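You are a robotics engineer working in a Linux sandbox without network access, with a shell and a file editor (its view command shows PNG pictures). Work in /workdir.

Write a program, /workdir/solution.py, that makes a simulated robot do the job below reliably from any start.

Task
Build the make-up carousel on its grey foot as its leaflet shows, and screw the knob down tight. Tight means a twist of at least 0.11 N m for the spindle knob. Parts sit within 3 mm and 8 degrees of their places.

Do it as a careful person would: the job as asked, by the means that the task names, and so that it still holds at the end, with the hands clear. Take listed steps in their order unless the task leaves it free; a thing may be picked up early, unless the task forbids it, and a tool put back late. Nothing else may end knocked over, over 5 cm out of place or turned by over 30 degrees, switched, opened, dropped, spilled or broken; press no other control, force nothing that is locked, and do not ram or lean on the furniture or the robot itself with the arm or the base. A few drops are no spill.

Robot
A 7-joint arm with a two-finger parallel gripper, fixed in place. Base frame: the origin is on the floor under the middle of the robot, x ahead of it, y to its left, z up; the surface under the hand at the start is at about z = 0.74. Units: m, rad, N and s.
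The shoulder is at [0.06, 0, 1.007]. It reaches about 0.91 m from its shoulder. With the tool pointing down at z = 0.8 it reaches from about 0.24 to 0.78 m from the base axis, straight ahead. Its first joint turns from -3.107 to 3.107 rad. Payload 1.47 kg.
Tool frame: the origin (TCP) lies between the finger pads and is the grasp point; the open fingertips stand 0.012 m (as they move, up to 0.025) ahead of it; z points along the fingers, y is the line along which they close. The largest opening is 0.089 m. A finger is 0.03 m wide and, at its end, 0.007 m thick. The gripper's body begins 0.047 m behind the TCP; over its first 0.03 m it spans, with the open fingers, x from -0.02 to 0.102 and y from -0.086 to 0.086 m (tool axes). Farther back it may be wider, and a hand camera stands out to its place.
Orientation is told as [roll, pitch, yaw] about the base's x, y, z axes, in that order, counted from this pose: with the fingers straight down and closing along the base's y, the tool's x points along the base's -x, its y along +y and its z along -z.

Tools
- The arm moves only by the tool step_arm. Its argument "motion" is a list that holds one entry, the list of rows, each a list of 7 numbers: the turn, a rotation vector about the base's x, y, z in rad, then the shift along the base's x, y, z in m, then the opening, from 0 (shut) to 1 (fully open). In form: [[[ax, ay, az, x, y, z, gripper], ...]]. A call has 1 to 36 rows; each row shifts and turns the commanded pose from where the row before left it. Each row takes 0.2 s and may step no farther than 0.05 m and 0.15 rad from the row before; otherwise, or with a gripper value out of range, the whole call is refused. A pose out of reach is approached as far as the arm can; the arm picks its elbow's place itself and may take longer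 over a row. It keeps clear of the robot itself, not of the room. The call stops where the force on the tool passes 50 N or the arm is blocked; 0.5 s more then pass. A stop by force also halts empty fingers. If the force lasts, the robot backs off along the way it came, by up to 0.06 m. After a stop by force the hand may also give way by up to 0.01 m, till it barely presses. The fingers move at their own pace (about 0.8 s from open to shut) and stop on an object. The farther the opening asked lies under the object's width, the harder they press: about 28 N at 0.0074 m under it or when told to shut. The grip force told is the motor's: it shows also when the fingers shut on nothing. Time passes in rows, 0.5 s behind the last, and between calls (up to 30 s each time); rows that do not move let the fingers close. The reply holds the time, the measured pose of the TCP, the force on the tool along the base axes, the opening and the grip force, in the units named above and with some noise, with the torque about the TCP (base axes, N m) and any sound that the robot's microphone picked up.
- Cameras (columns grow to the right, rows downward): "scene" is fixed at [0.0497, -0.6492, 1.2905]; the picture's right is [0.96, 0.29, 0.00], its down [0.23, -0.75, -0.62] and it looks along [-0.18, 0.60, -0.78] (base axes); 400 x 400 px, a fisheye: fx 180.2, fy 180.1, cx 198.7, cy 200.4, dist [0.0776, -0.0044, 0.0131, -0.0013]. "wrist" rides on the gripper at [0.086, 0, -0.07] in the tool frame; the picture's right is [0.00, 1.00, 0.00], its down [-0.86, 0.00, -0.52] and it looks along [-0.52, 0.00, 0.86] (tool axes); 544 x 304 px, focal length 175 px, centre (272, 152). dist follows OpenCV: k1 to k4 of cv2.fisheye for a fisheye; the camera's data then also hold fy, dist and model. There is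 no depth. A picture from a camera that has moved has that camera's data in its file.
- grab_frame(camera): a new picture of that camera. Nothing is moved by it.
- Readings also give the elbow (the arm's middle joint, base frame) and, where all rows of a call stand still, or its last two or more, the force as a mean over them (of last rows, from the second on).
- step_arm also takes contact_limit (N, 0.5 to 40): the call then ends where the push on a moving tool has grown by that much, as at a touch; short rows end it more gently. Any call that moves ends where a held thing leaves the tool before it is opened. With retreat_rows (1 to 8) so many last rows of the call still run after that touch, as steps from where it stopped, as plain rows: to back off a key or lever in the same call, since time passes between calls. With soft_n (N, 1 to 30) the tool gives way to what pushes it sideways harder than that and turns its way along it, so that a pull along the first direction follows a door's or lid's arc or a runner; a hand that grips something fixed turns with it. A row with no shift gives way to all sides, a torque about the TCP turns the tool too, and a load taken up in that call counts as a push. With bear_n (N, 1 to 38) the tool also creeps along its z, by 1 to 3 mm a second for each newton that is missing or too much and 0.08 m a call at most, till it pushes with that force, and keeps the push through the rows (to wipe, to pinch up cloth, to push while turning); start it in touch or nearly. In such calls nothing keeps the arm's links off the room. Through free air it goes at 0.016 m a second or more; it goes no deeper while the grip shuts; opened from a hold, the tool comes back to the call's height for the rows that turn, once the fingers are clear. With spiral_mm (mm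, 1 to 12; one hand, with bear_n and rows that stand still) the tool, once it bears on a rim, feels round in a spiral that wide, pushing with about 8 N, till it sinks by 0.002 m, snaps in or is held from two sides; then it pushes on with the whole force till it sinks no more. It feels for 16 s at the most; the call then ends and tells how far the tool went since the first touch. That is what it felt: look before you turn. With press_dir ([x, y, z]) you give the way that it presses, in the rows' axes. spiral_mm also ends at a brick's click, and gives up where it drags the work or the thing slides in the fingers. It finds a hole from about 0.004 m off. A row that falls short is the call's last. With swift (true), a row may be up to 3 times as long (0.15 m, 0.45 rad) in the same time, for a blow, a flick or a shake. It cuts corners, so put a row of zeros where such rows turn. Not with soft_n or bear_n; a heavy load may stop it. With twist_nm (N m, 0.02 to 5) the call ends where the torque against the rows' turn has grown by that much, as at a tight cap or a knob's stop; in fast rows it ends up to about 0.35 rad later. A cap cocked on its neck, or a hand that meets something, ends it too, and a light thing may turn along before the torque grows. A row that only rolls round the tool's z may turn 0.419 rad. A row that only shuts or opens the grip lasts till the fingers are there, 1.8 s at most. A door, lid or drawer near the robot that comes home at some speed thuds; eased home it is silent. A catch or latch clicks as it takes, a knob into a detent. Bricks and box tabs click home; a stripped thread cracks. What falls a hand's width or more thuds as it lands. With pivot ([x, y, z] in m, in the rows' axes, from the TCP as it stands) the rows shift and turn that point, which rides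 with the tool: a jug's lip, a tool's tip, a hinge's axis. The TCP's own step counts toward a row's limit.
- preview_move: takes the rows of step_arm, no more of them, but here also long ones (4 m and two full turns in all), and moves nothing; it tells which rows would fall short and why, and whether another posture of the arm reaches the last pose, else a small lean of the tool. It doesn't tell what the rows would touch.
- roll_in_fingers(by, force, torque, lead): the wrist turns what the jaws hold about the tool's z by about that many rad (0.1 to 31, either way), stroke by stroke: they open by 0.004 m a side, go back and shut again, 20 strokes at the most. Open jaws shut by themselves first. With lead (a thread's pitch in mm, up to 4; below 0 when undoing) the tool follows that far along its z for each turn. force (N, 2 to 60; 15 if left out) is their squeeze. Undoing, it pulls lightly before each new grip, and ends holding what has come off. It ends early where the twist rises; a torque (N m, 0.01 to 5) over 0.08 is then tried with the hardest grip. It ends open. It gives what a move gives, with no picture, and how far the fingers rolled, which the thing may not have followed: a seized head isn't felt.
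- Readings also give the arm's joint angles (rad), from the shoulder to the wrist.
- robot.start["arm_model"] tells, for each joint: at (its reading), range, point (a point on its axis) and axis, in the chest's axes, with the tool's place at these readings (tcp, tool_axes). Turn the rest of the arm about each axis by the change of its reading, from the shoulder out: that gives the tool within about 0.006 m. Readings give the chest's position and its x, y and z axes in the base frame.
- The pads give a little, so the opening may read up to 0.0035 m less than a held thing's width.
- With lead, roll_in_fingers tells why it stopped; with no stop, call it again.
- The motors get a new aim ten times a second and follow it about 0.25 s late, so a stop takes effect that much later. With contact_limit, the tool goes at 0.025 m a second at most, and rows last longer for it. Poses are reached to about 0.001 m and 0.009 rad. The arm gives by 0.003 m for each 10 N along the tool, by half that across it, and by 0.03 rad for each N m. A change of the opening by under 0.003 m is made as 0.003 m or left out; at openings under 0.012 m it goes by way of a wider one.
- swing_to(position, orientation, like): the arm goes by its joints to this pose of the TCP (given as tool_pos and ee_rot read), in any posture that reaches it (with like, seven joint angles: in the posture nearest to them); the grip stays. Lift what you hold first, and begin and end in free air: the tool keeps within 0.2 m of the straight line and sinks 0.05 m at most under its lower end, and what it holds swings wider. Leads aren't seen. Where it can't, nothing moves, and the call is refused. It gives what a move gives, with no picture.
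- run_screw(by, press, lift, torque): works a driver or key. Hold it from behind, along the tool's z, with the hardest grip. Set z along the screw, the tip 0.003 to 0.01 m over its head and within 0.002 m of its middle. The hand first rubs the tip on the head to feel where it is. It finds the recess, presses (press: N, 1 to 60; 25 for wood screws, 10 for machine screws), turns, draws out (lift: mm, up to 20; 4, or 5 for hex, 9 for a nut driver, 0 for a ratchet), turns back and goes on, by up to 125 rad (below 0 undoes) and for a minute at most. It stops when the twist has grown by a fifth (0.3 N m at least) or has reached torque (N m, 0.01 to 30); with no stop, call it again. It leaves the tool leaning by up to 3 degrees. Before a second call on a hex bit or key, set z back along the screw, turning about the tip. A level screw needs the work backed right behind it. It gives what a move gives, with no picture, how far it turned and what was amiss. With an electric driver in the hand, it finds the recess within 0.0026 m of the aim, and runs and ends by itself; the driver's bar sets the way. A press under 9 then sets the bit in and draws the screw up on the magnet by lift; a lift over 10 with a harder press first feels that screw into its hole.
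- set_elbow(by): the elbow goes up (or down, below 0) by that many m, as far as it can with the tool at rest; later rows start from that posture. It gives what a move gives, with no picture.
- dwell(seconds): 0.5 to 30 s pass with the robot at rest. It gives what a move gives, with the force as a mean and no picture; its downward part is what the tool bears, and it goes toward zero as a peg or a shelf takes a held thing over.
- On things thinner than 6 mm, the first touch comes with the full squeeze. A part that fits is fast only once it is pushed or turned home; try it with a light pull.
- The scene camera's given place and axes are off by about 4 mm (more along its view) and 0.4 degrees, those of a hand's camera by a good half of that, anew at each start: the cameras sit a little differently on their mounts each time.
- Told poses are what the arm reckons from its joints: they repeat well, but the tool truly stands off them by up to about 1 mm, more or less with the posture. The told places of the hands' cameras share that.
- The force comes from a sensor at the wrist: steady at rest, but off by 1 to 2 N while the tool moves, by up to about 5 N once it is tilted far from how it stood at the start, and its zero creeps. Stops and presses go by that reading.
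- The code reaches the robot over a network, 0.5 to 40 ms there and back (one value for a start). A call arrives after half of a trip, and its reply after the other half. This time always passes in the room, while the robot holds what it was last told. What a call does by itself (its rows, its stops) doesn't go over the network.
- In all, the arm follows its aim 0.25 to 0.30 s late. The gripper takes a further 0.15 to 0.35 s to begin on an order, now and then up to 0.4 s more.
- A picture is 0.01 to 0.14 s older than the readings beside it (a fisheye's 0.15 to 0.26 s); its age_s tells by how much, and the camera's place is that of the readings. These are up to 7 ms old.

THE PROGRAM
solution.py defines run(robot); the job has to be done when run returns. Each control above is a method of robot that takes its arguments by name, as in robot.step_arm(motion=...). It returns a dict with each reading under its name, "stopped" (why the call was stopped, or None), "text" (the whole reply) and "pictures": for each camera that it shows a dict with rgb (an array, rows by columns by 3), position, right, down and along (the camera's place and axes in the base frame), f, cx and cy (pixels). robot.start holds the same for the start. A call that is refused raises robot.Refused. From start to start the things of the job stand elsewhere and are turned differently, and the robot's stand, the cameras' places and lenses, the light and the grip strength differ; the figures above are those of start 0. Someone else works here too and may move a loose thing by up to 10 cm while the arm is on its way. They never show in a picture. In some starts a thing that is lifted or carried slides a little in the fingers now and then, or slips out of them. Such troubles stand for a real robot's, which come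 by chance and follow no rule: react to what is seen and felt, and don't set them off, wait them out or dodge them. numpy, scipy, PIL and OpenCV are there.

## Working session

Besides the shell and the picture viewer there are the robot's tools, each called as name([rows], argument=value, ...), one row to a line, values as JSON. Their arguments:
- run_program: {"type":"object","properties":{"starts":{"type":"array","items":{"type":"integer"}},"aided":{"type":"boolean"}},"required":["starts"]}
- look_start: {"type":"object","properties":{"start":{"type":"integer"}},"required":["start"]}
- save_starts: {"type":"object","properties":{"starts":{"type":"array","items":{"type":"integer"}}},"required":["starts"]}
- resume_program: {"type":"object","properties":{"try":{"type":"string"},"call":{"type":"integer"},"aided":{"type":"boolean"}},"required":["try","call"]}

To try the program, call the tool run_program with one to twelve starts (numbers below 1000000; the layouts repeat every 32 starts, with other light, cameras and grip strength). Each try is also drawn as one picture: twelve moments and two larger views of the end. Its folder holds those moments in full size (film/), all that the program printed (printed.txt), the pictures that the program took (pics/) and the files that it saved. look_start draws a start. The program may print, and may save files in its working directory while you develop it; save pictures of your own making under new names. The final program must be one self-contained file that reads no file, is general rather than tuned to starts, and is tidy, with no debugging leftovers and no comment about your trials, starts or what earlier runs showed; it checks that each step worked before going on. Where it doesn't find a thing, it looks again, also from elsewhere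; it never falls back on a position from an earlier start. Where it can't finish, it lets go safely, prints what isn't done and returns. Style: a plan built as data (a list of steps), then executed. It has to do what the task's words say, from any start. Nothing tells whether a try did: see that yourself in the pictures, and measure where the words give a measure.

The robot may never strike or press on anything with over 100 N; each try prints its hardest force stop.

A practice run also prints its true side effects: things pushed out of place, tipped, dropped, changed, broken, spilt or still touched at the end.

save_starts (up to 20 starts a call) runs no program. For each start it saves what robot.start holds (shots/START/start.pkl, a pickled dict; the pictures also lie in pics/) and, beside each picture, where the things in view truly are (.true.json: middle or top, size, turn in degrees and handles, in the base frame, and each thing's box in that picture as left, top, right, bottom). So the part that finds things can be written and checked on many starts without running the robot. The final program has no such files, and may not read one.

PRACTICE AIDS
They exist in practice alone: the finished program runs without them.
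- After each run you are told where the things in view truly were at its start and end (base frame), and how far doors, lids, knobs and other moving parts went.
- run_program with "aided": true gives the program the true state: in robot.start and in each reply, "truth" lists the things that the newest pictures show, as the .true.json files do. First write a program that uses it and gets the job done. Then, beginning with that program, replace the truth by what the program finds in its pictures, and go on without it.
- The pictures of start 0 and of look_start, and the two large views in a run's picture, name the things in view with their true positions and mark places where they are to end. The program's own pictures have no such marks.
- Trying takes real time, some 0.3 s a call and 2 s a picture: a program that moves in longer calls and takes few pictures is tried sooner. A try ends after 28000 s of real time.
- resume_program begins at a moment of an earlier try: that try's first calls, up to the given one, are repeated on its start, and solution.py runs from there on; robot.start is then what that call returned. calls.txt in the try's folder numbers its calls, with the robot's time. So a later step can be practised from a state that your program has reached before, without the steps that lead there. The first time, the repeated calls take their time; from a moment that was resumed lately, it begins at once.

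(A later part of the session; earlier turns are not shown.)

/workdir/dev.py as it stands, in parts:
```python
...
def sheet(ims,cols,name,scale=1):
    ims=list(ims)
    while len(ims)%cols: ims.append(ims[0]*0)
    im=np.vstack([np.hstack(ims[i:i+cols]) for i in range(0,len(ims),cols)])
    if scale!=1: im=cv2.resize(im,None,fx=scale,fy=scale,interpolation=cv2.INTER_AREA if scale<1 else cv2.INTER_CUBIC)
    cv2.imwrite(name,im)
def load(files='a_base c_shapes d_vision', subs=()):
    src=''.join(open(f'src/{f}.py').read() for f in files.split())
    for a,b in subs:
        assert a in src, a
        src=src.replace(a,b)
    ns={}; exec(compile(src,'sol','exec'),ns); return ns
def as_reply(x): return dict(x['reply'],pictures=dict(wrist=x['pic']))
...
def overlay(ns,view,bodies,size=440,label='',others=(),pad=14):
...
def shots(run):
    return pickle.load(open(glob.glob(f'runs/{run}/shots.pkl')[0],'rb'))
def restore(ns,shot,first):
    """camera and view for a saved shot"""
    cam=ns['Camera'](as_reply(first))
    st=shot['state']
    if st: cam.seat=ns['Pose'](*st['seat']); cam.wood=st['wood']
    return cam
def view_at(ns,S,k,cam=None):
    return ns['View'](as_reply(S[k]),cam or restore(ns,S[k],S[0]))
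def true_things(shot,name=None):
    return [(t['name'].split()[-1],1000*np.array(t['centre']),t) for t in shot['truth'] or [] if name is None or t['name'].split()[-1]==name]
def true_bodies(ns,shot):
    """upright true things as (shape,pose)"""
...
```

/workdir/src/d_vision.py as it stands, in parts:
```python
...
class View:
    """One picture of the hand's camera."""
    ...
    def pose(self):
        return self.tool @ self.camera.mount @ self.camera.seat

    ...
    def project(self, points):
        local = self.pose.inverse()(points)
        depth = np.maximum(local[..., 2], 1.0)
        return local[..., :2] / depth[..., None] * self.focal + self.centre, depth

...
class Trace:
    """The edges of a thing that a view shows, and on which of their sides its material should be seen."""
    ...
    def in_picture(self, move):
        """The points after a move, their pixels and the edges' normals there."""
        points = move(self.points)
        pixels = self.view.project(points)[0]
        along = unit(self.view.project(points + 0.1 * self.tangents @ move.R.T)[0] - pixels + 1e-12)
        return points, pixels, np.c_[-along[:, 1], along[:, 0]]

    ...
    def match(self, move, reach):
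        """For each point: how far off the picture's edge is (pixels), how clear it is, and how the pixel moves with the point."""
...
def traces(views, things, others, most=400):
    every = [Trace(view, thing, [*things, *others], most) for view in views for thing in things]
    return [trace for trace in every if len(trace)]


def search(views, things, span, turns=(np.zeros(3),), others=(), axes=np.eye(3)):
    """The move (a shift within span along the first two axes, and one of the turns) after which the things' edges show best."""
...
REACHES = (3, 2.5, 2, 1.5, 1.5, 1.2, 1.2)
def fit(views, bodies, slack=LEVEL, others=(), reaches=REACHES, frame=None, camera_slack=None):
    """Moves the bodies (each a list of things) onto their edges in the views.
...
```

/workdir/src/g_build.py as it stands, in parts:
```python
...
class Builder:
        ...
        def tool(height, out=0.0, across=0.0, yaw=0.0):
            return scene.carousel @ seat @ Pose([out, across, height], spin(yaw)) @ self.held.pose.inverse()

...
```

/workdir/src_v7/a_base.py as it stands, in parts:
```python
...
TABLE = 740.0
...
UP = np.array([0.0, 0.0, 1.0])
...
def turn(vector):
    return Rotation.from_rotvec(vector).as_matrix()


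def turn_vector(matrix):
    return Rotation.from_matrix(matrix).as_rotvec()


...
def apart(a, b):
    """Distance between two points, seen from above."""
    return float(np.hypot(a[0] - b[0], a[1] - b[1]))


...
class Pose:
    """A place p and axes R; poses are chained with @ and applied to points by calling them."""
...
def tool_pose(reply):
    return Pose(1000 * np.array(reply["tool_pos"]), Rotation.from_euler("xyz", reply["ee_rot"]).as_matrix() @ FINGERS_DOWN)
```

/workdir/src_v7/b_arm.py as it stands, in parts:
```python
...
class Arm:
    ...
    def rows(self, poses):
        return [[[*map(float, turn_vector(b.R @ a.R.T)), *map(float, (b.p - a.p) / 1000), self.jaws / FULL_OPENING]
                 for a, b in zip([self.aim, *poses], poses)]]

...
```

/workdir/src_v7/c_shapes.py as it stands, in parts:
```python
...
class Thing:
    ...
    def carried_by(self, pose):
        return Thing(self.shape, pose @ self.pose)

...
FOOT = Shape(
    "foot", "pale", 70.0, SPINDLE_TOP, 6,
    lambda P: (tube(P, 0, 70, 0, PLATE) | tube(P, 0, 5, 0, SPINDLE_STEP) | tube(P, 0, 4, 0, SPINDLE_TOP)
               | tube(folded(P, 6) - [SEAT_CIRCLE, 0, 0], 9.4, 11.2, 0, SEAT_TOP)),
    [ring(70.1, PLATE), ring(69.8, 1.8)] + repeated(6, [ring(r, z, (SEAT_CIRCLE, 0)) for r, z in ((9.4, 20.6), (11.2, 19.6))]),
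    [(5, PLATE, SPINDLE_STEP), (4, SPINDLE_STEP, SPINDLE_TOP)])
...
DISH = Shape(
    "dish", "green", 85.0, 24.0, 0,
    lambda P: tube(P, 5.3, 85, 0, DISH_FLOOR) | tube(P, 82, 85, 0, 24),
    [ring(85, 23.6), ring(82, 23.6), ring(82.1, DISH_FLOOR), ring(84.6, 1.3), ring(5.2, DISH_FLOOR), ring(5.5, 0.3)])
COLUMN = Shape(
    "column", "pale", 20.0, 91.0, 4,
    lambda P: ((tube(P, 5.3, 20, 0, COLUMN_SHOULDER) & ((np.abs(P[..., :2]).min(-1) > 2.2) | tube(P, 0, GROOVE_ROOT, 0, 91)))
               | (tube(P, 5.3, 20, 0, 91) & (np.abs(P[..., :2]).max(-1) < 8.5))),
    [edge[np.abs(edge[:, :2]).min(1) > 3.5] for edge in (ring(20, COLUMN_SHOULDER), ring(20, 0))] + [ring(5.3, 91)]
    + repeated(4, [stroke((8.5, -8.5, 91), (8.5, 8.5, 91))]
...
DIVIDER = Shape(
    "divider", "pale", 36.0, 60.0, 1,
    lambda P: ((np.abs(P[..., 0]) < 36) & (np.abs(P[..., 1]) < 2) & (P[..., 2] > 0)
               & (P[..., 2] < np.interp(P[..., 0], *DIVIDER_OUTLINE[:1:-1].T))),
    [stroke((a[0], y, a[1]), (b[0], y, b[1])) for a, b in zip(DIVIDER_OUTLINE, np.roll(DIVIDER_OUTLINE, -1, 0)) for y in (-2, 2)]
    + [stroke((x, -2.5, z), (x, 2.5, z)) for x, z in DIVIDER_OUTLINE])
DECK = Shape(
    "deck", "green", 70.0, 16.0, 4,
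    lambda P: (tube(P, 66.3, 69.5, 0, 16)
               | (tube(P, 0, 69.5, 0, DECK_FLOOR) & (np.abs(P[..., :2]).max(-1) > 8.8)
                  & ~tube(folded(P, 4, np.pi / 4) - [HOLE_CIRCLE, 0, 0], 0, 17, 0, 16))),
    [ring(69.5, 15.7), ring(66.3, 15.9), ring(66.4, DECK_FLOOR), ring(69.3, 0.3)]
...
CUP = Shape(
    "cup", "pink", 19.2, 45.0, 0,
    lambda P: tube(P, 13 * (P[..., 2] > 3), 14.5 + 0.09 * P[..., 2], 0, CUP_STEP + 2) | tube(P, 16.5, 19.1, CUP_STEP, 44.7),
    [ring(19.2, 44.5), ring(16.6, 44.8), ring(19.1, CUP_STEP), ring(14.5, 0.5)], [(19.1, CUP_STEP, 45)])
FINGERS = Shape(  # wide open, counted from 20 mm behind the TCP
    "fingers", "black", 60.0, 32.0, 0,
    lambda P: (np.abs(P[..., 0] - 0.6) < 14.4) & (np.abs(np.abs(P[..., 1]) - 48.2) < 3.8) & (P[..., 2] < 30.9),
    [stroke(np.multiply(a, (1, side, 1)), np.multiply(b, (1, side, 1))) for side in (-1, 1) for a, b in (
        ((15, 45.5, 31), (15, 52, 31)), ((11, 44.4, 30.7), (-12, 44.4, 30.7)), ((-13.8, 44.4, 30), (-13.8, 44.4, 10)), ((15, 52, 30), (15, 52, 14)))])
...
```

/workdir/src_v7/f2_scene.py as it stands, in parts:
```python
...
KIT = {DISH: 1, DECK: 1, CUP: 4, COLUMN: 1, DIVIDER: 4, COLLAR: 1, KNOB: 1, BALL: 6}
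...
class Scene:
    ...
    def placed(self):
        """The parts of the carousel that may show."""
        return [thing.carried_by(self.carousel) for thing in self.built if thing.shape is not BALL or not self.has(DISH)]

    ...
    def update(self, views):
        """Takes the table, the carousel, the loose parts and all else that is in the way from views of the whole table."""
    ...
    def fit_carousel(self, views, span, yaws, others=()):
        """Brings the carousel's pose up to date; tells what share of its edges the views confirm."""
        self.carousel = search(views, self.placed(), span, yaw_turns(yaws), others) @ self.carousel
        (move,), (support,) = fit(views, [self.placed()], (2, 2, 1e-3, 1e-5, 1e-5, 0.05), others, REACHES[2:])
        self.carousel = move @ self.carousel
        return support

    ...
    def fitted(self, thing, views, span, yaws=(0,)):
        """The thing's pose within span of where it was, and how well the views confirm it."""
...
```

View /workdir/v/a.png

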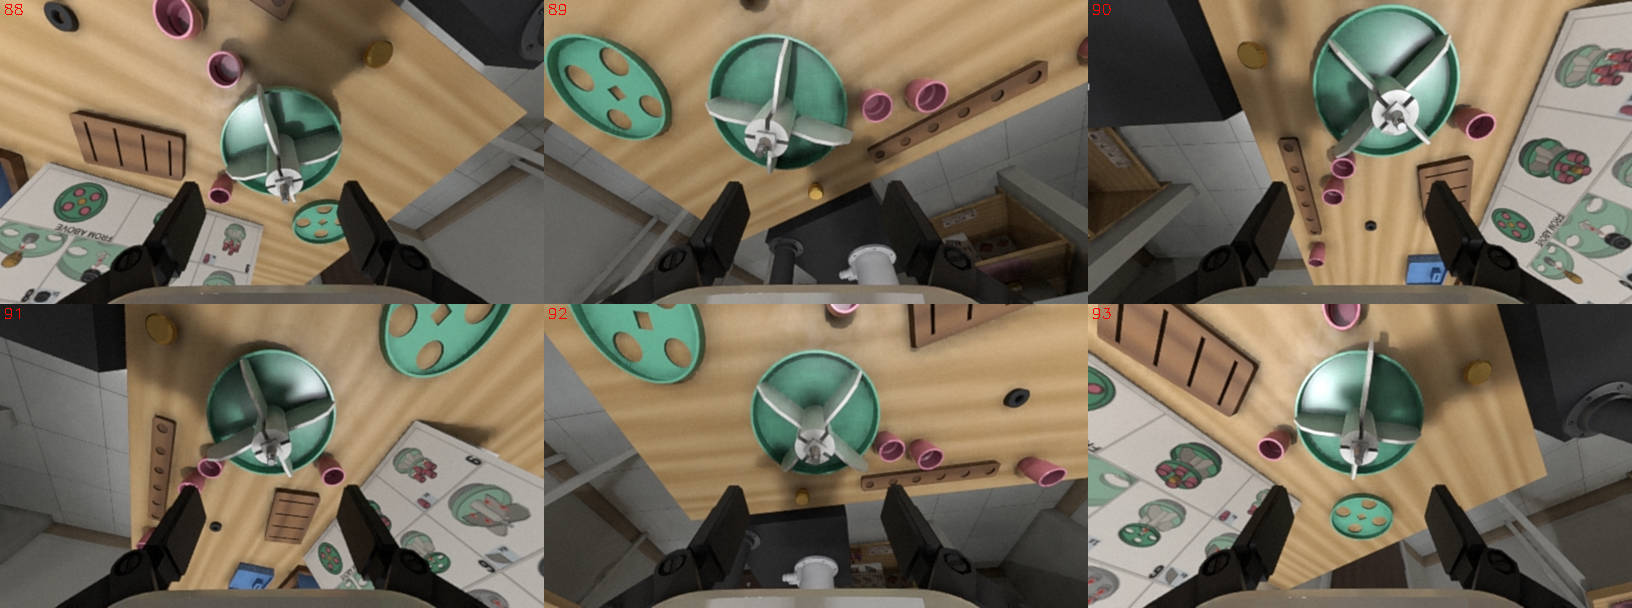

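View /workdir/v/b.png

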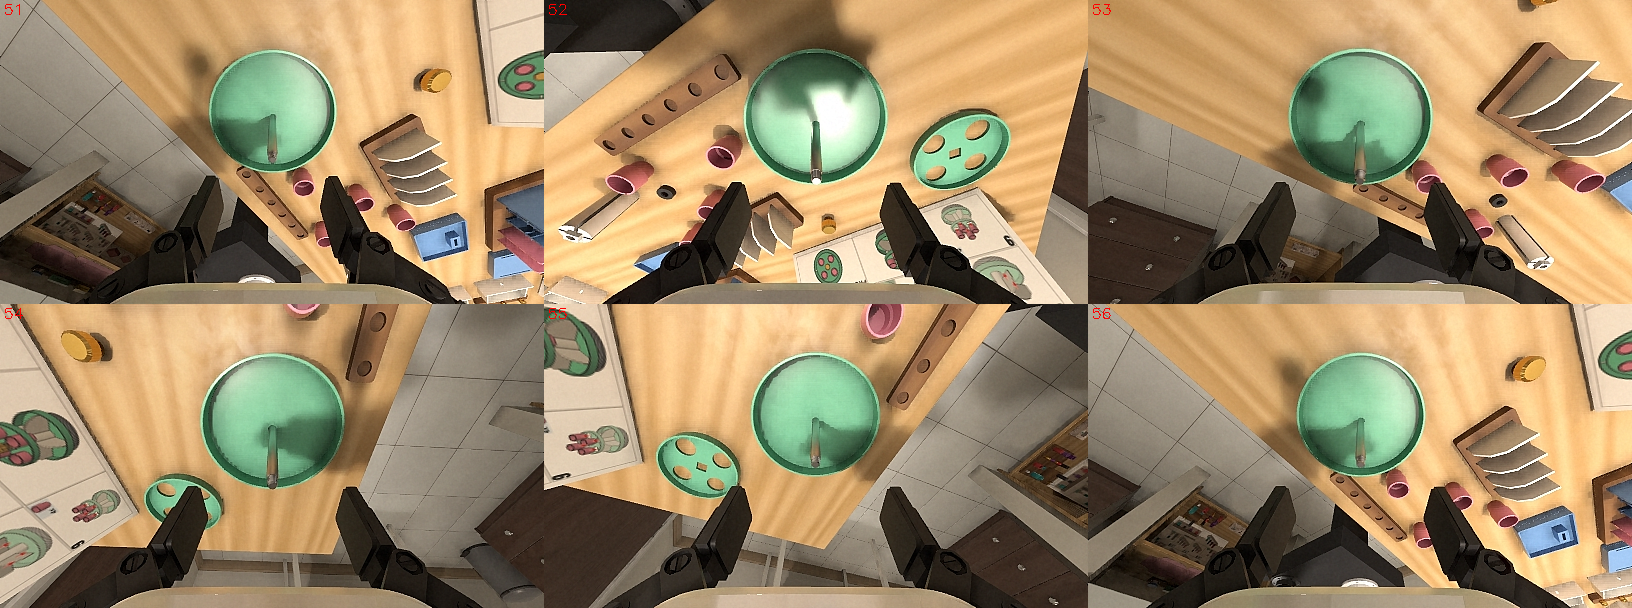

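```bash
cd /workdir && grep -h "carousel\|sight" runs/047_start343/log.txt | head -14 | sed 's/ r\[[^]]*\]//;s/  */ /g' | cut -c1-100; cat > t52.py <<'E'
import dev,numpy as np,cv2,sys
ns=dev.load(dev.ALL); globals().update({k:v for k,v in ns.items() if not k.startswith('__')})
np.set_printoptions(suppress=True,precision=2,linewidth=200)
S=dev.shots('047_start343')['shots']; ims=[]
print('seat',S[46]['state']['seat'][0],1000*turn_vector(S[46]['state']['seat'][1]),S[46]['state']['wood'])
for k in (46,47,51,53):
    v=dev.view_at(ns,S,k); t=[Thing(sh,p) for sh,p in dev.true_bodies(ns,S[k]) if sh is DISH][0]
    m,sup=fit([v],[[t]],(2,2,3,.05,.05,.1),reaches=REACHES[2:]); print(k,(m[0]@t.pose).p-t.pose.p,sup)
    im=dev.overlay(ns,v,[(DISH,t.pose)],800,str(k)); ims.append(im)
dev.sheet(ims[:1]+ims[2:3],2,'v/a.png')
E
python t52.py
```

```text
[41 #12 c37] surveyed missing {} moved [] carousel [412.75 462.09 740. ]
[81 #15 c52] carousel [413.72 463.46 740. ] 0.68 | err [-1.3 -1.5 -0. ] mytilt 0 yaw 0 tilt 0
[97 #16 c57] sight ball [613.75 118.09 740. ] 0.80 | err [ 204.7 -109.9 0. ] mytilt 0 yaw 0 tilt 0
[99 #17 c59] sight ball [614.75 118.09 740. ] 1.24 | err [0.7 0.1 0. ] mytilt 0 yaw 0 tilt 0
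[117 #18 c68] carousel [413.57 463.92 740. ] 0.67 | err [-1.4 -1.1 -0. ] mytilt 0 yaw 0 tilt 0
[133 #20 c80] carousel [413.7 463.95 740. ] 0.59 | err [-1.3 -1. -0. ] mytilt 0 yaw 0 tilt 0
[140 #21 c84] sight ball [408.75 228.09 740. ] 0.65 | err [-0.3 0.1 0. ] mytilt 0 yaw 0 tilt 0
[141 #22 c86] sight ball [409.75 228.09 740. ] 1.21 | err [0.7 0.1 0. ] mytilt 0 yaw 0 tilt 0
[157 #23 c94] carousel [413.04 464.06 740. ] 0.60 | err [-2. -0.9 -0. ] mytilt 0 yaw 0 tilt 0
[173 #25 c106] carousel [413.32 464.12 740. ] 0.56 | err [-1.7 -0.9 -0. ] mytilt 0 yaw 0 tilt 0
[181 #26 c110] sight ball [539.75 417.59 740. ] 0.85 | err [63.7 54.6 0. ] mytilt 0 yaw 0 tilt 0
[183 #27 c112] sight ball [539.75 418.59 740. ] 1.26 | err [63.7 55.6 0. ] mytilt 0 yaw 0 tilt 0
[200 #28 c121] carousel [414.18 463.17 740. ] 0.57 | err [-0.8 -1.8 -0. ] mytilt 0 yaw 0 tilt 0
[216 #30 c133] carousel [414.13 463.16 740. ] 0.49 | err [-0.9 -1.8 -0. ] mytilt 0 yaw 0 tilt 0
seat [-0.58  0.45 -2.12] [ 3.94  1.06 -2.19] [ 0.22 -0.35  5.28]
46 [-0.07 -0.11 -1.8 ] [0.5]
47 [-0.23  0.1  -0.94] [0.27]
51 [-0.36 -0.87 -3.13] [0.63]
53 [-0.34 -0.78 -3.13] [0.64]
```

View /workdir/v/a.png

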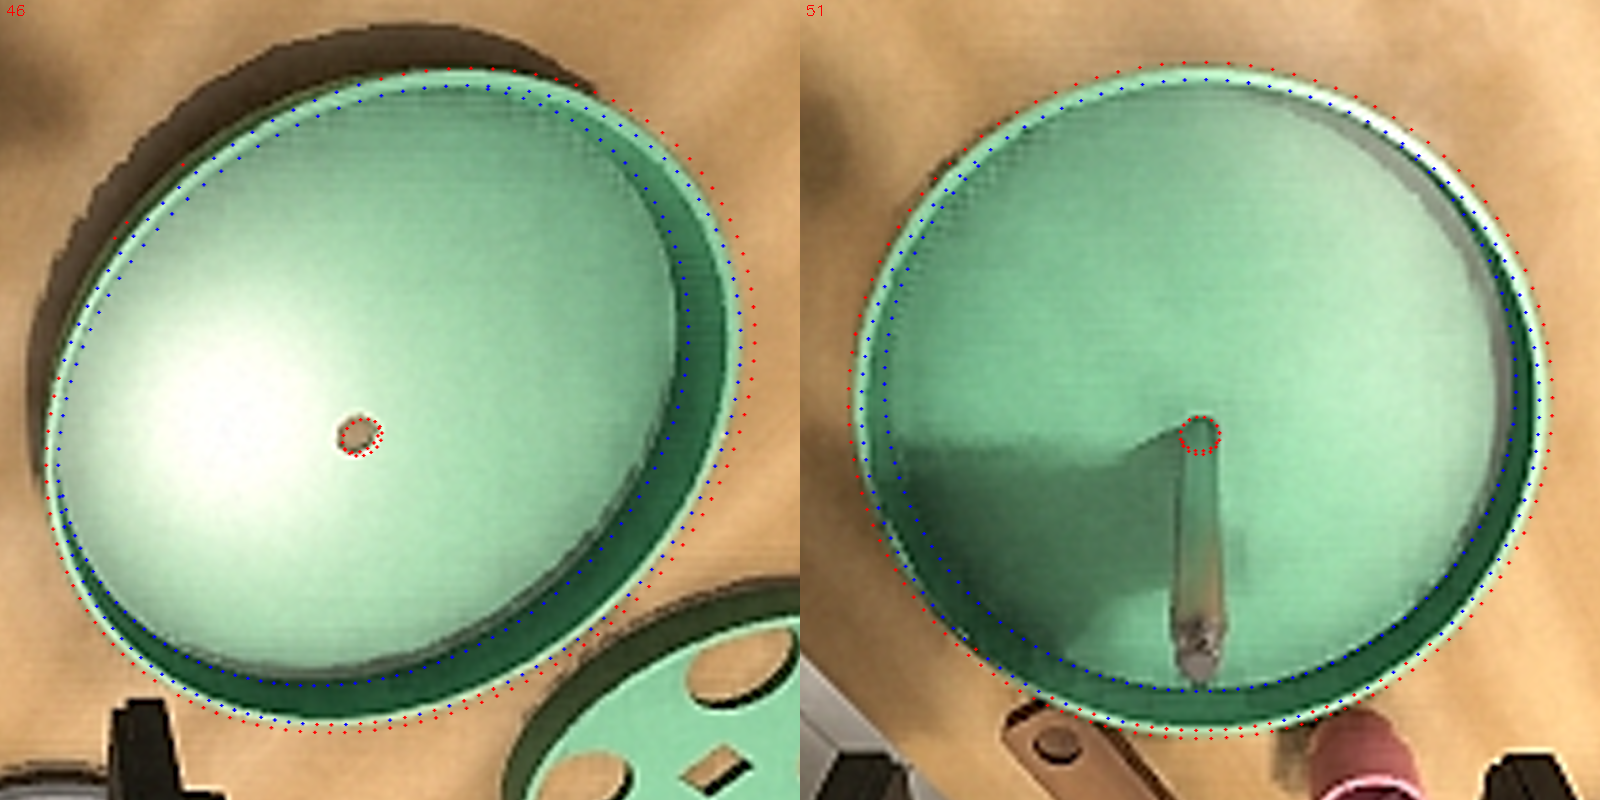

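```bash
cd /workdir && cat > t53.py <<'E'
# cache calibration material: first survey + 3 close views + some later views with truth
import dev,numpy as np,glob,pickle,os
for f in sorted(glob.glob('runs/04[2-9]*/shots.pkl')+glob.glob('runs/0[5-9]*/shots.pkl')):
    name=f[5:-10]; out=f'data/cal_{name}.pkl'
    if os.path.exists(out): continue
    D=pickle.load(open(f,'rb')); S=D['shots']
    ks=[k for k,x in enumerate(S) if x['tag'][:2]==['look','take_stock']][-3:]
    if not S[1]['truth'] or len(ks)<3: continue
    k0=D['maps'][0][0]
    later=[x for x in S[ks[-1]+1:] if x['tag'][:2] in (['look','inspect'],['look','take']) and not x['state']['held']][::4][:22]
    pickle.dump(dict(first=S[0],survey0=S[k0-11:k0],survey=S[ks[0]-11:ks[0]],close=S[ks[0]:ks[-1]+1],after=S[ks[-1]+1]['state'],later=later),open(out,'wb'))
E
python t53.py; cat > t54.py <<'E'
import dev,numpy as np,glob,pickle,sys,copy
ns=dev.load(dev.ALL); globals().update({k:v for k,v in ns.items() if not k.startswith('__')})
np.set_printoptions(suppress=True,precision=1,linewidth=200)
def vec(p): return np.r_[p.p,1000*turn_vector(p.R)]
def true_seat(d):
    cam=dev.restore(ns,dict(state=d['after']),d['first']); items=[]
    for x in d['close']+d['later']+d['survey'][:5]:
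        v=View(dev.as_reply(x),cam); B=[Thing(*b) for b in dev.true_bodies(ns,x)]
        items.append((v,[t for t in B if t.shape in (DISH,DECK,FOOT,CUP,COLUMN)],B))
    for it,reach in enumerate((5,4,3,3,2.5,2,2,1.5,1.5,1.2)):
        if it%3==0: TR=[tr for v,ts,B in items for tr in traces([v],ts,B,150)]
        M=np.diag([.01]*3+[1e4]*3); b=np.zeros(6)
        for tr in TR:
            (pts,e,w,sl),eye=tr.match(Pose(),reach),tr.view.pose; rows=-np.c_[sl@eye.R,np.cross(pts-eye.p,sl)@eye.R]; w=w/(1+(3*e/reach)**2)**2
            M+=rows.T@(rows*w[:,None]); b+=rows.T@(w*e)
        c=np.linalg.solve(M,b); cam.seat=cam.seat@Pose(c[:3],turn(c[3:]))
    return cam.seat
if __name__=='__main__':
  R={}
  for f in sorted(glob.glob('data/cal_*.pkl')):
    d=pickle.load(open(f,'rb')); t=vec(true_seat(d)); R[f]=t; m=vec(Pose(*d['after']['seat'])); m0=d['close'][0]['state']['seat'][0]
    print(f[9:-4],'true',t,'fingers err',m0-t[:3],'final err',m-t)
  pickle.dump(R,open('data/true_seats.pkl','wb'))
E
time python t54.py
```

```text
042_start225 true [-2.4  0.7 -0.9  1.6 -0.4 -0.8] fingers err [-0.1 -0.4  0.6] final err [-0.3 -0.5  0.6 -1.8  1.6  1.2]
042_start226 true [-0.2  0.7 -2.5  0.3 -3.4 -0.1] fingers err [-1.3 -0.1  0.6] final err [-1.2 -0.2  0.6 -1.2  2.1 -1.1]
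042_start227 true [ 2.   1.1  1.  -0.2 -1.1  3.7] fingers err [-0.3 -0.4  0.6] final err [-0.1 -0.7  0.7 -2.1  0.4 -2.4]
042_start228 true [-0.8 -1.4 -1.6  4.6  0.  -1.7] fingers err [ 0.3 -0.6  0.4] final err [ 0.2 -0.1  0.3 -0.   0.8  1.2]
042_start231 true [ 1.1 -2.8  5.2 -3.3 -8.5  2.7] fingers err [-1.8  0.7 -0.7] final err [-0.9  0.3 -0.7  0.5  1.7 -1.9]
042_start233 true [-1.3 -0.7 -1.3 -1.4  2.8 -0.9] fingers err [ 0.8 -0.1 -0.1] final err [ 0.5 -0.3 -0.   0.2 -0.4  1.1]
042_start236 true [ 1.2 -0.4 -1.4  0.6 -2.1  0.1] fingers err [-0.4 -0.   0.2] final err [-0.2 -0.   0.2 -0.4  0.4 -1.1]
042_start238 true [-1.3  0.7 -0.3  1.6  2.2  0.1] fingers err [ 0.3 -0.3  0.2] final err [ 0.1 -0.2  0.2 -0.7 -0.3  0.6]
042_start246 true [-3.   1.9  3.2  2.4  1.6  3.6] fingers err [ 0.3 -0.   0.3] final err [ 0.3  0.1  0.3 -1.1 -0.9 -0.3]
042_start249 true [ 0.1 -1.2 -1.4  2.4  5.1  0. ] fingers err [ 0.6 -0.1  0.1] final err [-0.   0.2 -0.   0.7 -0.1  0.2]
042_start251 true [ 0.4 -0.9  2.7 -0.4 -0.2  3.2] fingers err [-0.2  0.2 -0.2] final err [-0.1  0.1 -0.2  0.3 -0.  -1.3]
042_start255 true [-0.5 -1.4 -2.6 -2.2 -2.8 -1.1] fingers err [-0.2  0.1  0.3] final err [ 0.1 -0.2  0.4 -0.2  0.4  1.3]Traceback (most recent call last):
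  File "/workdir/t53.py", line 8, in <module>
    if not S[1]['truth'] or len(ks)<3: continue
           ~^^^
IndexError: list index out of range

real	1m35.509s
user	1m35.466s
sys	0m0.166s
```

```bash
cd /workdir && sed -i "s/if not S\[1\]\['truth'\] or len(ks)<3/if len(ks)<3 or not S[1]['truth']/" t53.py && python t53.py && python t54.py > v/t54.txt; tail -n +13 v/t54.txt | cut -c5- | sed 's/  */ /g'
```

```text
start226 true [-0.2 1. -2.3 1.1 -3.3 -0.1] fingers err [-1.4 -0.3 0.4] final err [-1.3 -0.5 0.4 -2.3 2.3 -0.9]
start256 true [-1.5 -1.4 -5.2 -1.3 -2.8 -1. ] fingers err [-0.3 0.1 -0.2] final err [-0. -0. -0.1 0.3 0.1 0.2]
start320 true [ 1.4 1.2 -5.5 4.5 0.1 -4.3] fingers err [ 0.9 -0.1 1.9] final err [ 0.7 0.2 1.8 -1.4 1.6 4.7]
start321 true [ 1.6 0.9 -3.9 -1.2 1.3 -3.5] fingers err [ 0.8 -0.2 0.4] final err [ 0.5 -0.3 0.5 0.2 0.2 2. ]
start322 true [-1.6 2.5 2.5 1.2 4.2 0.7] fingers err [ 0.4 -0.4 0.2] final err [-0.1 -0.3 0.2 -0.5 -0. 0.4]
start323 true [ 1.8 1.2 1.6 -4.3 2.6 -1.2] fingers err [0.5 0.2 0.1] final err [ 0.2 -0.3 0.2 -0.3 -0.8 -0.2]
start324 true [-1.1 1. 5.2 2.5 -0.6 1.4] fingers err [ 0. -0.3 0.2] final err [ 0.1 -0. 0.1 -0.1 0.2 -0.6]
start325 true [ 1.6 -0.2 -0.2 -3. 0.2 -0.2] fingers err [0. 0. 0.1] final err [-0. -0.4 0.3 -1.4 -0.4 -1. ]
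start326 true [ 1. 1.1 -4.1 0. -2.7 -5.8] fingers err [-0.5 -0.3 0.5] final err [-0.6 -0.3 0.4 -0.7 1.3 0.5]
start327 true [-1.2 -1.1 -0.6 6.4 -0.9 -1.9] fingers err [-0.2 -0.9 0.4] final err [-0.4 -0.4 0.1 -1.4 0.8 -1.4]
start328 true [ 1.4 -3. -2.6 -1.1 -2.5 0.9] fingers err [-0.3 0. -0.2] final err [-0. -0.1 -0.2 -0.3 -0. -1.4]
start329 true [ 0.6 0. 7. -8. 3.3 -1.7] fingers err [0.5 0.6 0.1] final err [-0. -0.2 0.4 -0.5 0.1 0.2]
start330 true [ 1.7 2.5 -3.6 1.6 -0.1 4.4] fingers err [-0.2 -0.4 0.3] final err [-0.1 -0.2 0.3 -0.6 -0.2 -1. ]
start331 true [ 0.9 -0.9 -4.9 0.7 -0.9 3.5] fingers err [-0.5 -0.3 0.5] final err [-0.5 -0.4 0.6 -1.5 1.5 -0.5]
start332 true [ 1.1 0.7 -0.6 0.3 -1.9 6. ] fingers err [-0.6 -0.2 0.7] final err [-0.2 -0.2 0.7 -0.3 0.5 -0.6]
start333 true [ 0.6 1.3 3. -1.2 0.5 0.4] fingers err [0.2 0. 0.2] final err [ 0.2 -0.1 0.3 -0.1 -0.1 -0.1]
start334 true [-2.7 0.8 -4.4 4.2 -2.6 -2.6] fingers err [-0.3 -0.6 0.6] final err [-0.1 -0.1 0.4 0.3 0.2 -0.2]
start335 true [ 0.2 -0.5 -0.7 -0.3 2. 0.9] fingers err [ 0.1 0.2 -0.4] final err [-0.1 0.2 -0.4 0.8 1.1 1.4]
start336 true [ 0.3 -1.6 1.3 1.5 -3.3 1.9] fingers err [-0.7 -0.4 0.8] final err [-0.3 -0.4 0.8 -1.4 0.5 -0.7]
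start337 true [-1.5 -0.7 -5.1 -4.2 -2.1 -3.1] fingers err [-0. 0.1 -0.5] final err [ 0.2 -0.3 -0.5 0.4 0.1 1.1]
start338 true [-1.4 -1.1 -4.2 1.5 -0.7 -2.2] fingers err [ 0. -0.5 0.2] final err [-0.1 -0.4 0.2 -1.1 0.3 -1. ]
start339 true [-0.4 -1.5 2.8 1.8 2.1 0.7] fingers err [ 0.1 -0.2 -0.6] final err [-0.1 -0.1 -0.7 -0.7 -0.3 -1.1]
start340 true [ 1.9 -2.8 2.7 -1.4 2.6 -0.3] fingers err [ 0.6 0.3 -0.3] final err [ 0.4 0.2 -0.3 0.8 -0.6 0.3]
start341 true [ 2.2 0.8 -1.2 -3.6 -1.8 -1.4] fingers err [-0.3 0.2 0.3] final err [-0.1 -0.1 0.4 1.1 0.4 2.1]
start342 true [-1.1 0.5 2.2 0.3 3.9 1.4] fingers err [ 0.5 -0.1 0.6] final err [ 0.1 -0.1 0.6 -0.3 -0.2 -0.2]
start343 true [-0.6 1.5 -4.5 7.8 0.1 -1.8] fingers err [ 0.2 -1.5 2.5] final err [ 0. -1. 2.4 -3.9 1. -0.3]
```

```bash
cd /workdir && cat > t55.py <<'E'
from t54 import *
import cv2
R=pickle.load(open('data/true_seats.pkl','rb')); ims=[]
for n in ('047_start343','046_start320','045_start226'):
    f=f'data/cal_{n}.pkl'; d=pickle.load(open(f,'rb')); cam=dev.restore(ns,dict(state=d['after']),d['first'])
    for l,seat in (('true',Pose(R[f][:3],turn(R[f][3:]/1000))),('mine',Pose(*d['after']['seat']))):
        cam.seat=seat; v=View(dev.as_reply(d['survey0'][6]),cam); tr=Trace(v,Thing(FINGERS,v.tool@Pose(-20*UP)),()); u=v.project(tr.points)[0]; out=[]
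        for x0 in (165,319):
            im=cv2.resize(v.rgb[165:225,x0:x0+60,::-1],None,fx=7,fy=7,interpolation=cv2.INTER_CUBIC); im=np.uint8(255*(im/255)**.6)
            for p in u: cv2.circle(im,tuple(np.int32((p-[x0,165]+.5)*7)),1,(0,0,255),-1)
            cv2.putText(im,n[4:]+l,(5,15),0,.5,(0,0,255)); ims.append(im)
dev.sheet(ims,4,'v/a.png',0.9)
E
python t55.py
```

```text
(no output)
```

View /workdir/v/a.png

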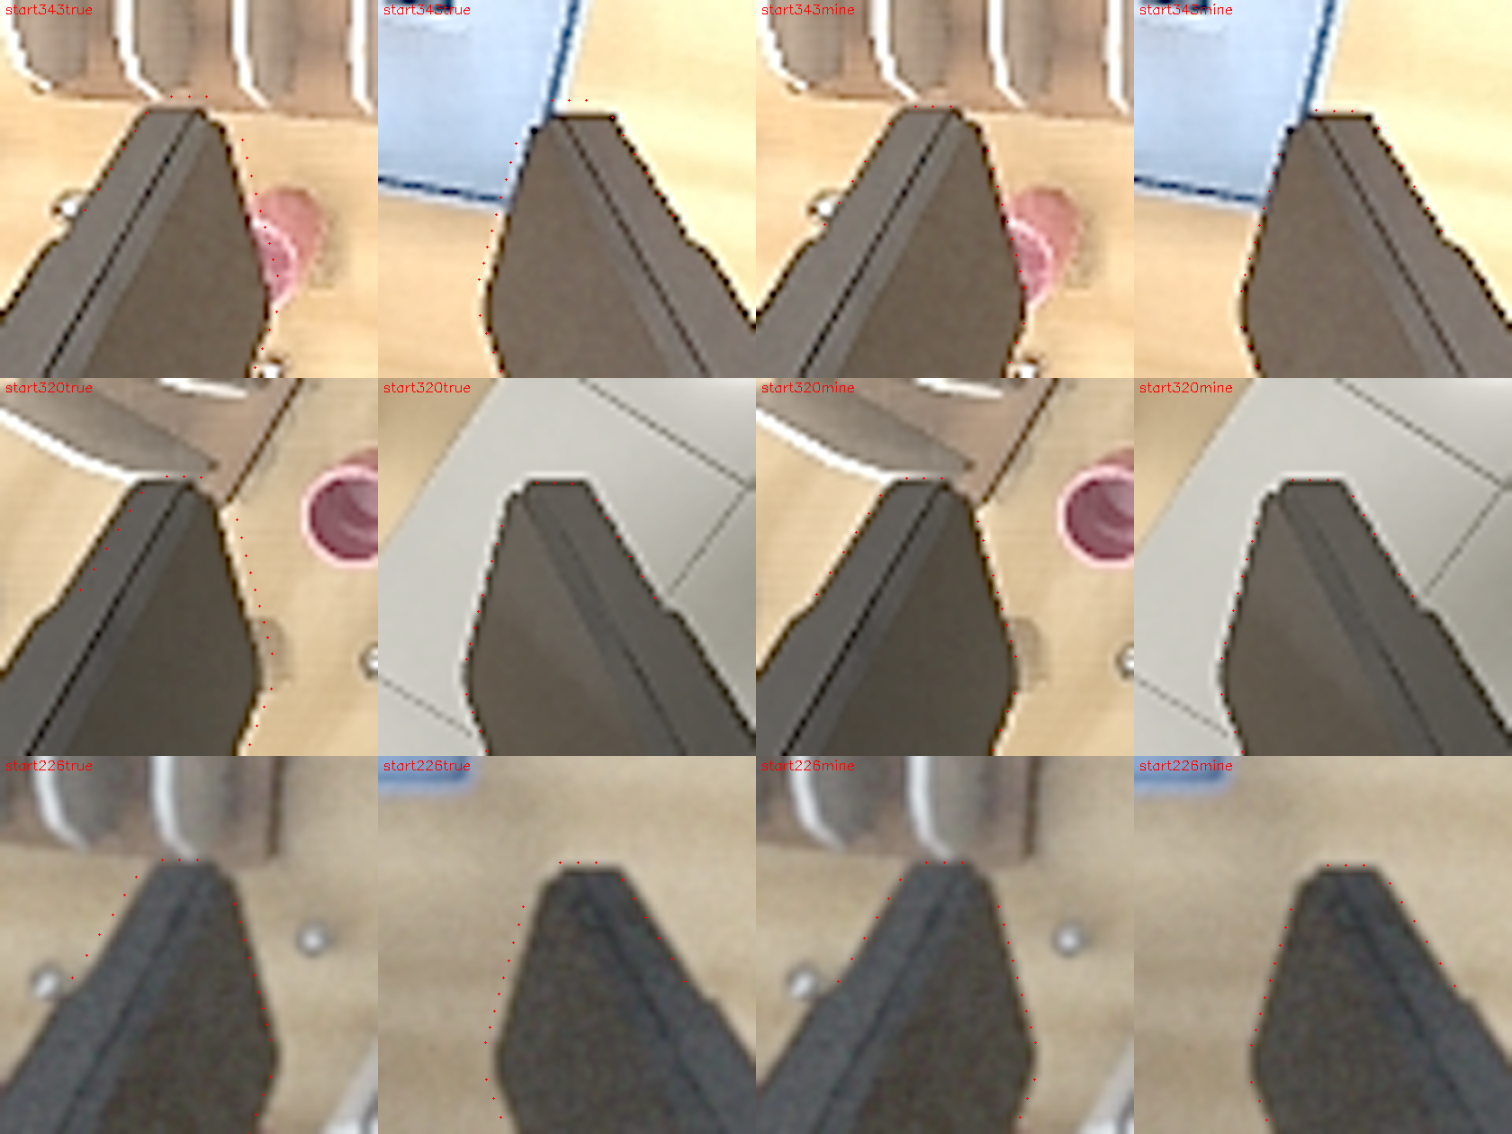

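```bash
cd /workdir && cat > t56.py <<'E'
from t54 import *
np.set_printoptions(suppress=True,precision=1,linewidth=200)
def full(d,free):
    cam=dev.restore(ns,dict(state=d['after']),d['first']); items=[]
    for x in d['close']+d['later']+d['survey']:
        v=View(dev.as_reply(x),cam); B=[Thing(*b) for b in dev.true_bodies(ns,x)]
        items.append((v,[t for t in B if t.shape in (DISH,DECK,FOOT,CUP,COLUMN)],B,any(x is y for y in d['survey'])))
    tot=np.zeros(10); dz=np.zeros(3)
    for it,reach in enumerate((5,4,3,3,2.5,2,2,1.5,1.5,1.2)):
        if it%3==0: TR=[(tr,0) for v,ts,B,s in items for tr in traces([v],[t.carried_by(Pose(dz)) for t in ts],B,150)]+[(Trace(v,Thing(FINGERS,v.tool@Pose(-20*UP)),()),1) for v,_,_,s in items if s]; dz0=dz.copy()
        M=np.diag([.01]*3+[1e4]*3+[1e2 if 'f' in free else 1e14,.01 if 'z' in free else 1e9]+[1e-2 if 'c' in free else 1e9]*2); b=np.zeros(10); ss=[0,0]
        for tr,fing in TR:
            mv=Pose() if fing else Pose(dz-dz0); (pts,e,w,sl),eye=tr.match(mv,reach),tr.view.pose; _,px,n=tr.in_picture(mv)
            rows=np.c_[-np.c_[sl@eye.R,np.cross(pts-eye.p,sl)@eye.R],(n*(px-tr.view.centre)).sum(1),sl[:,2]*(1-fing),n]; w0=w; w=w/(1+(3*e/reach)**2)**2*(4 if fing else 1)
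            M+=rows.T@(rows*w[:,None]); b+=rows.T@(w*e); ss[0]+=(w0*(abs(e)<.4)).sum(); ss[1]+=w0.sum()
        c=np.linalg.solve(M,b); cam.seat=cam.seat@Pose(c[:3],turn(c[3:6])); tot+=c; dz=dz+c[7]*UP
        for v,*_ in items: v.focal*=1+c[6]; v.centre=v.centre+c[8:]
    return vec(cam.seat),'f%% %.2f dz %.2f c %.1f %.1f good %.2f'%(100*tot[6],tot[7],*tot[8:],ss[0]/ss[1])
for n in sys.argv[1:]:
    d=pickle.load(open(glob.glob(f'data/cal_*start{n}.pkl')[0],'rb')); print(n,{k:v for k,v in d['first']['pic'].items() if k in ('f','cx','cy','fy','dist','model')})
    for free in ('','f','z','fzc'): print('   ',free,*full(d,free))
E
python t56.py 343 320 226 336 333
```

```text
343 {'f': 174.6, 'cx': 272.0, 'cy': 152.0}
     [-0.5  1.7 -4.1  8.8 -0.2 -1.8] f% -0.00 dz -0.00 c -0.0 -0.0 good 0.59
    f [-0.5  0.8 -1.3  6.8  0.4 -1.7] f% -0.95 dz -0.00 c 0.0 -0.0 good 0.59
    z [-0.5  0.8 -2.5  8.3  0.  -2. ] f% -0.00 dz -2.29 c -0.0 -0.0 good 0.66
    fzc [-0.5  0.8 -2.   8.   0.1 -2. ] f% -0.31 dz -1.82 c -0.0 0.0 good 0.66
320 {'f': 174.6, 'cx': 272.0, 'cy': 152.0}
     [ 1.9  1.9 -5.   6.4 -1.1 -4.3] f% -0.00 dz -0.00 c 0.0 0.0 good 0.54
    f [ 2.3  1.8 -3.2  6.5 -2.1 -3.9] f% -0.68 dz -0.00 c 0.0 0.0 good 0.53
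    z [ 2.2  1.5 -4.1  6.5 -1.8 -4.1] f% -0.00 dz -1.18 c 0.0 0.0 good 0.52
    fzc [ 2.6  1.6 -3.3  5.4  0.8 -3.9] f% -0.52 dz -0.35 c 0.9 0.1 good 0.55
226 {'f': 174.6, 'cx': 272.0, 'cy': 152.0}
     [-1.4  0.7 -2.1  0.7 -0.7  0.2] f% -0.00 dz -0.00 c -0.0 0.0 good 0.46
    f [-1.4  0.7 -1.7  0.3 -0.4  0.2] f% -0.25 dz -0.00 c -0.0 0.0 good 0.46
    z [-1.4  0.7 -2.   0.9 -0.5  0.3] f% -0.00 dz -0.49 c -0.0 0.0 good 0.46
    fzc [-1.7  0.7 -1.8 -0.8 -2.3  0.3] f% -0.12 dz -0.31 c -0.7 0.3 good 0.47
336 {'f': 174.6, 'cx': 272.0, 'cy': 152.0}
     [ 0.  -1.9  1.8  1.1 -2.9  1.8] f% -0.00 dz -0.00 c 0.0 -0.0 good 0.55
    f [-0.  -2.   2.4  0.8 -2.7  1.8] f% -0.36 dz -0.00 c 0.0 -0.0 good 0.56
    z [-0.  -1.9  2.   1.6 -2.7  2. ] f% -0.00 dz -0.89 c 0.0 -0.0 good 0.57
    fzc [-0.  -1.9  2.1  2.  -2.4  2. ] f% -0.04 dz -0.81 c 0.1 -0.1 good 0.58
333 {'f': 174.6, 'cx': 272.0, 'cy': 152.0}
     [ 0.8  1.2  3.1 -1.2  0.3  0.3] f% -0.00 dz -0.00 c 0.0 -0.0 good 0.72
    f [ 0.8  1.2  3.2 -1.3  0.3  0.4] f% -0.05 dz -0.00 c 0.0 -0.0 good 0.71
    z [ 0.8  1.2  3.3 -1.1  0.3  0.3] f% 0.00 dz -0.25 c 0.0 -0.0 good 0.72
    fzc [ 0.9  1.2  3.2 -0.5  0.4  0.3] f% 0.02 dz -0.21 c 0.1 -0.2 good 0.72
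```

```bash
cd /workdir && cat > t57.py <<'E'
from t54 import *
import re
np.set_printoptions(suppress=True,precision=1,linewidth=200)
def calib(d,zs):
    cam=dev.restore(ns,d['close'][0],d['first']); V=[View(dev.as_reply(x),cam) for x in d['survey']]; C=[View(dev.as_reply(x),cam) for x in d['close']]
    names={x.name:x for x in [*KIT,FOOT]}; st=d['close'][0]['state']; s=Scene(); s.carousel=Pose(*st['carousel']); s.loose=[Thing(names[x[0]],Pose(*x[1])) for x in st['loose']]
    s.fit_carousel(C,10,np.arange(12)*np.pi/36)
    large=[[Thing(t.shape,s.fitted(t,V,6)[0])] for t in s.loose if t.shape in (DISH,DECK)]; bodies=[s.placed()]+large
    moves,sup=fit(V+C,bodies,(3,3,zs,1e-5,1e-5,0.05),reaches=(3,3,2.5,2.5,*REACHES[2:]),camera_slack=(2.5,2.5,2.5,.005,.005,.005))
    return cam,np.array([(m@b[0].pose).p[2]-TABLE for m,b in zip(moves,bodies)])
if __name__=='__main__':
  for f in sorted(glob.glob('data/cal_*.pkl')):
    d=pickle.load(open(f,'rb')); cam,dz=calib(d,3.0); zs=[]
    for x in d['later']:
        v=View(dev.as_reply(x),cam); B=[Thing(*b) for b in dev.true_bodies(ns,x)]
        ts=[t for t in B if t.shape in (DISH,DECK,FOOT) and apart(t.pose.p,v.tool.p)<90]
        if ts and x['tag'][1]=='inspect':
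            (m,),(sup,)=fit([v],[ts],(2,2,4,1e-5,1e-5,1e-5),B); zs.append(m.p[2])
    L=open(f'runs/{f[9:-4]}/log.txt').read(); low=[]; step=''
    for l in L.splitlines():
        if ' STEP ' in l: step=l.split('STEP ')[1].split()[0]
        m=re.search(r'level -1.00 (\w+) (\S+) \[(.*?)\]',l)
        if m and step in('divider','column','deck','collar') and abs(float(m[2]))<3: low.append((float(m[2]),float(m[3].split()[2])))
    low=np.array(low or [(np.nan,np.nan)]); print(f[13:-4],'dz',dz,'later %.1f+-%.1f'%(np.median(zs),np.std(zs)),'touch',np.sort(low[low[:,1]>.8,0]).tolist()[:4],'free',np.sort(low[low[:,1]<=.8,0]).tolist()[:2])
E
python t57.py 2>&1 | sed 's/  */ /g'
```

```text
start225 dz [-1.8 -0.5 -0.9] later -1.0+-0.4 touch [-0.5, -0.2, -0.2, -0.2] free [-0.2, -0.1]
start226 dz [-2. -0.8 -1.1] later -1.6+-0.5 touch [] free [-0.3, 0.1]
start227 dz [-1.8 -0.9 -0.6] later -1.8+-0.2 touch [-0.3, -0.2, -0.1, 1.0] free [-0.1, 0.3]
start228 dz [-0.9 -0.2 -0.5] later -0.7+-0.2 touch [-0.7, 0.1, 0.2] free [-0.2, -0.2]
start231 dz [-0.5 0. 0.3] later 0.3+-0.2 touch [-0.3, 0.9] free [-0.5, -0.1]
start233 dz [-0.9 -0.3 -0.2] later -0.5+-0.2 touch [-0.3, -0.2, -0.2] free [-0.1, 0.1]
start236 dz [-1.1 -0.1 0.2] later -0.7+-0.2 touch [-0.3, -0.2, 0.1] free [-0.1, 0.2]
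start238 dz [-0.9 0.3 -0.2] later -0.6+-0.1 touch [-0.2, -0.2, -0.1, 0.0] free [-0.1, 0.2]
start246 dz [-1.1 0.2 -0.3] later -0.5+-0.2 touch [-0.5, -0.3, -0.2] free [-0.3, -0.2]
start249 dz [-0.4 0.2 0.3] later -0.2+-0.3 touch [-0.5, -0.2] free [-0.5, -0.0]
start251 dz [-0.2 0.3 0.1] later 0.2+-0.2 touch [-0.5] free [-0.5, -0.5]
start255 dz [-1.6 -0.8 -1. ] later -0.4+-0.2 touch [-0.4, -0.0, 0.0, 0.1] free [-0.1]
start226 dz [-1.7 -0.7 -1. ] later -1.3+-0.2 touch [0.0, 0.1] free [-0.3, 0.5]
start256 dz [-0.8 0. 0.1] later -0.3+-0.2 touch [-0.5, -0.4, -0.2] free [-0.0, 0.2]
start320 dz [-1.8 -0.4 -1.4] later -1.7+-0.9 touch [0.4, 0.5, 0.8, 0.92] free [0.2, 0.6]
start321 dz [-1.4 -0.8 -0.5] later -0.9+-0.2 touch [-0.7, -0.4, -0.2] free [-0.0, -0.0]
start322 dz [-0.7 -0.4 -0.3] later -0.6+-0.2 touch [-0.4, -0.3, -0.2, -0.0] free [-1.4, -0.1]
start323 dz [-1.2 -0.3 0.1] later -0.7+-0.3 touch [-0.3, -0.1, -0.09] free [-0.2, 0.2]
start324 dz [-1.3 -0.6 -0.3] later -0.4+-0.3 touch [-0.5, -0.5, -0.4, 1.0] free [0.2, 0.6]
start325 dz [-1.4 -0.3 -0.2] later -0.8+-0.3 touch [-0.3, 0.1, 2.9] free [0.0, 0.2]
start326 dz [-1.4 -0.6 -0.7] later -0.6+-0.3 touch [-0.5, -0.1, -0.1] free [-0.5, 0.1]
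start327 dz [-1.4 -0.4 -0.2] later -0.7+-0.3 touch [-0.3, -0.3, 1.0] free [-0.2, -0.1]
start328 dz [-0.9 -0.1 0. ] later -0.4+-0.2 touch [-0.4] free [-0.69, 0.1]
start329 dz [-1.6 -0.6 -0.8] later -1.1+-0.1 touch [-0.6, -0.2, 0.0] free [-0.0, 0.2]
start330 dz [-0.5 -0.3 0.1] later -0.6+-0.1 touch [-0.4, -0.2, -0.1] free [-0.0, 0.0]
start331 dz [-2.6 -1.5 -1.7] later -1.2+-0.2 touch [-0.3, 0.0, 0.0, 0.3] free [0.9, 0.9]
start332 dz [-1.4 -0.3 -0.5] later -0.6+-0.2 touch [] free [-0.2, 0.1]
start333 dz [-0.4 0.1 -0.1] later -0.3+-0.1 touch [-0.2, -0.1] free [-1.2, -0.3]
start334 dz [-1.4 -0.8 -0.6] later -0.7+-0.2 touch [-0.5, -0.1, -0.1, 0.0] free [-0.1, -0.1]
start335 dz [-0.9 -0. -0.2] later 0.3+-0.2 touch [-0.5, -0.2, 0.3, 0.5] free [0.0, 0.5]
start336 dz [-1.4 -0.4 -0.2] later -1.2+-0.2 touch [-0.5, -0.3, -0.1, -0.1] free [0.0, 0.4]
start337 dz [-1.2 -0.4 -0.3] later -0.3+-0.3 touch [-0.6, 1.8, 2.0] free [-0.7, 0.3]
start338 dz [-0.9 -0.1 0. ] later -0.5+-0.1 touch [-0.3, -0.3, -0.3] free [0.2, 0.4]
start339 dz [-1.3 0.4 0.3] later 0.3+-0.2 touch [-0.3, -0.19, -0.1, -0.0] free [0.1, 0.2]
start340 dz [-0.2 0.3 0.3] later 0.2+-0.2 touch [-0.2, -0.1, 0.1, 0.2] free [-0.1, 0.0]
start341 dz [-1.6 -0.9 -0.6] later -0.7+-0.2 touch [-0.3, -0.3, 0.0] free [-0.2, 0.3]
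start342 dz [-1.5 -0.6 -0.6] later -1.0+-0.0 touch [-0.3, -0.2, -0.0] free [0.2, 0.3]
start343 dz [-2.3 -2.4 -2.9] later -2.5+-0.5 touch [] free []
```

```bash
cd /workdir && cat t41.py; python t41.py 047_start332 divider 84 85 86; python - <<'E'
import dev,numpy as np,glob,pickle,re
ns=dev.load(dev.ALL); globals().update({k:v for k,v in ns.items() if not k.startswith('__')})
rows=[]
for f in sorted(glob.glob('runs/04[67]*/shots.pkl')):
    S=pickle.load(open(f,'rb'))['shots']
    for k,x in enumerate(S):
        st=x['state']
        if x['tag'][:2]==['look','insert'] and st['held'][0]=='divider' and S[k-1]['tag'][:2]==['look','insert']:
            t=Thing(DIVIDER,tool_pose(x['reply'])@Pose(*st['held'][1]))
            for n,c,q in dev.true_things(x,'divider'):
                if np.linalg.norm(c-t.middle)<30: rows.append((f[9:-10],k,round(st['held'][1][0][0]),(t.pose.R.T@(c-t.middle)).round(1).tolist(),q['tilt']))
print(len(rows)); print(*[r for r in rows if r[4]>1 or max(map(abs,r[3]))>1.8],sep='\n')
import collections; print(collections.Counter((abs(r[2])>10,r[4]) for r in rows))
E
```

```text
import dev,sys,numpy as np
ns=dev.load('a_base')
S=dev.shots(sys.argv[1])['shots']
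for k in map(int,sys.argv[3:]):
    tool=ns['tool_pose'](S[k]['reply'])
    T=dev.true_things(S[k],sys.argv[2])
    if T:
        n,c,t=min(T,key=lambda x:np.linalg.norm(x[1]-tool.p)); print(k,S[k]['tag'][1:3],'in tool',tool.inverse()(c).round(1),'tilt',t['tilt'],'yaw',t['yaw'],t.get('size'),'open',S[k]['reply']['opening'],S[k]['reply']['finger_force'])
84 ['take', 'fetch'] in tool [-19.2  -0.1  31. ] tilt 0 yaw -78.0 [0.072, 0.004, 0.06] open 0.004 25.7
85 ['insert', 'put_in'] in tool [-18.7   0.1  30.7] tilt 0 yaw -46.0 [0.072, 0.004, 0.06] open 0.004 25.9
86 ['insert', 'put_in'] in tool [-19.2  -0.1  31.2] tilt 0 yaw -46.0 [0.072, 0.004, 0.06] open 0.004 25.0
98
('start320', 84, -1, [2.2, -0.1, -4.8], 1)
('start323', 77, 0, [1.2, -0.5, -4.0], 1)
('start324', 65, 0, [0.8, -0.2, -19.2], 1)
('start324', 66, 0, [0.6, 0.1, -18.9], 1)
('start324', 67, 0, [0.3, 0.3, -19.2], 1)
('start324', 86, 0, [0.5, 0.3, -2.8], 1)
('start325', 71, 0, [-0.7, -0.4, -3.0], 1)
('start325', 80, 0, [-0.2, -0.5, -10.1], 2)
('start329', 74, -20, [10.6, -0.3, -0.2], 0)
('start329', 112, 0, [-2.0, 0.7, 0.0], 0)
('start332', 71, 0, [-0.7, 0.5, -2.9], 1)
('start337', 77, 0, [-0.6, -0.2, -3.8], 1)
Counter({(False, 0): 69, (True, 0): 18, (False, 1): 10, (False, 2): 1})
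```

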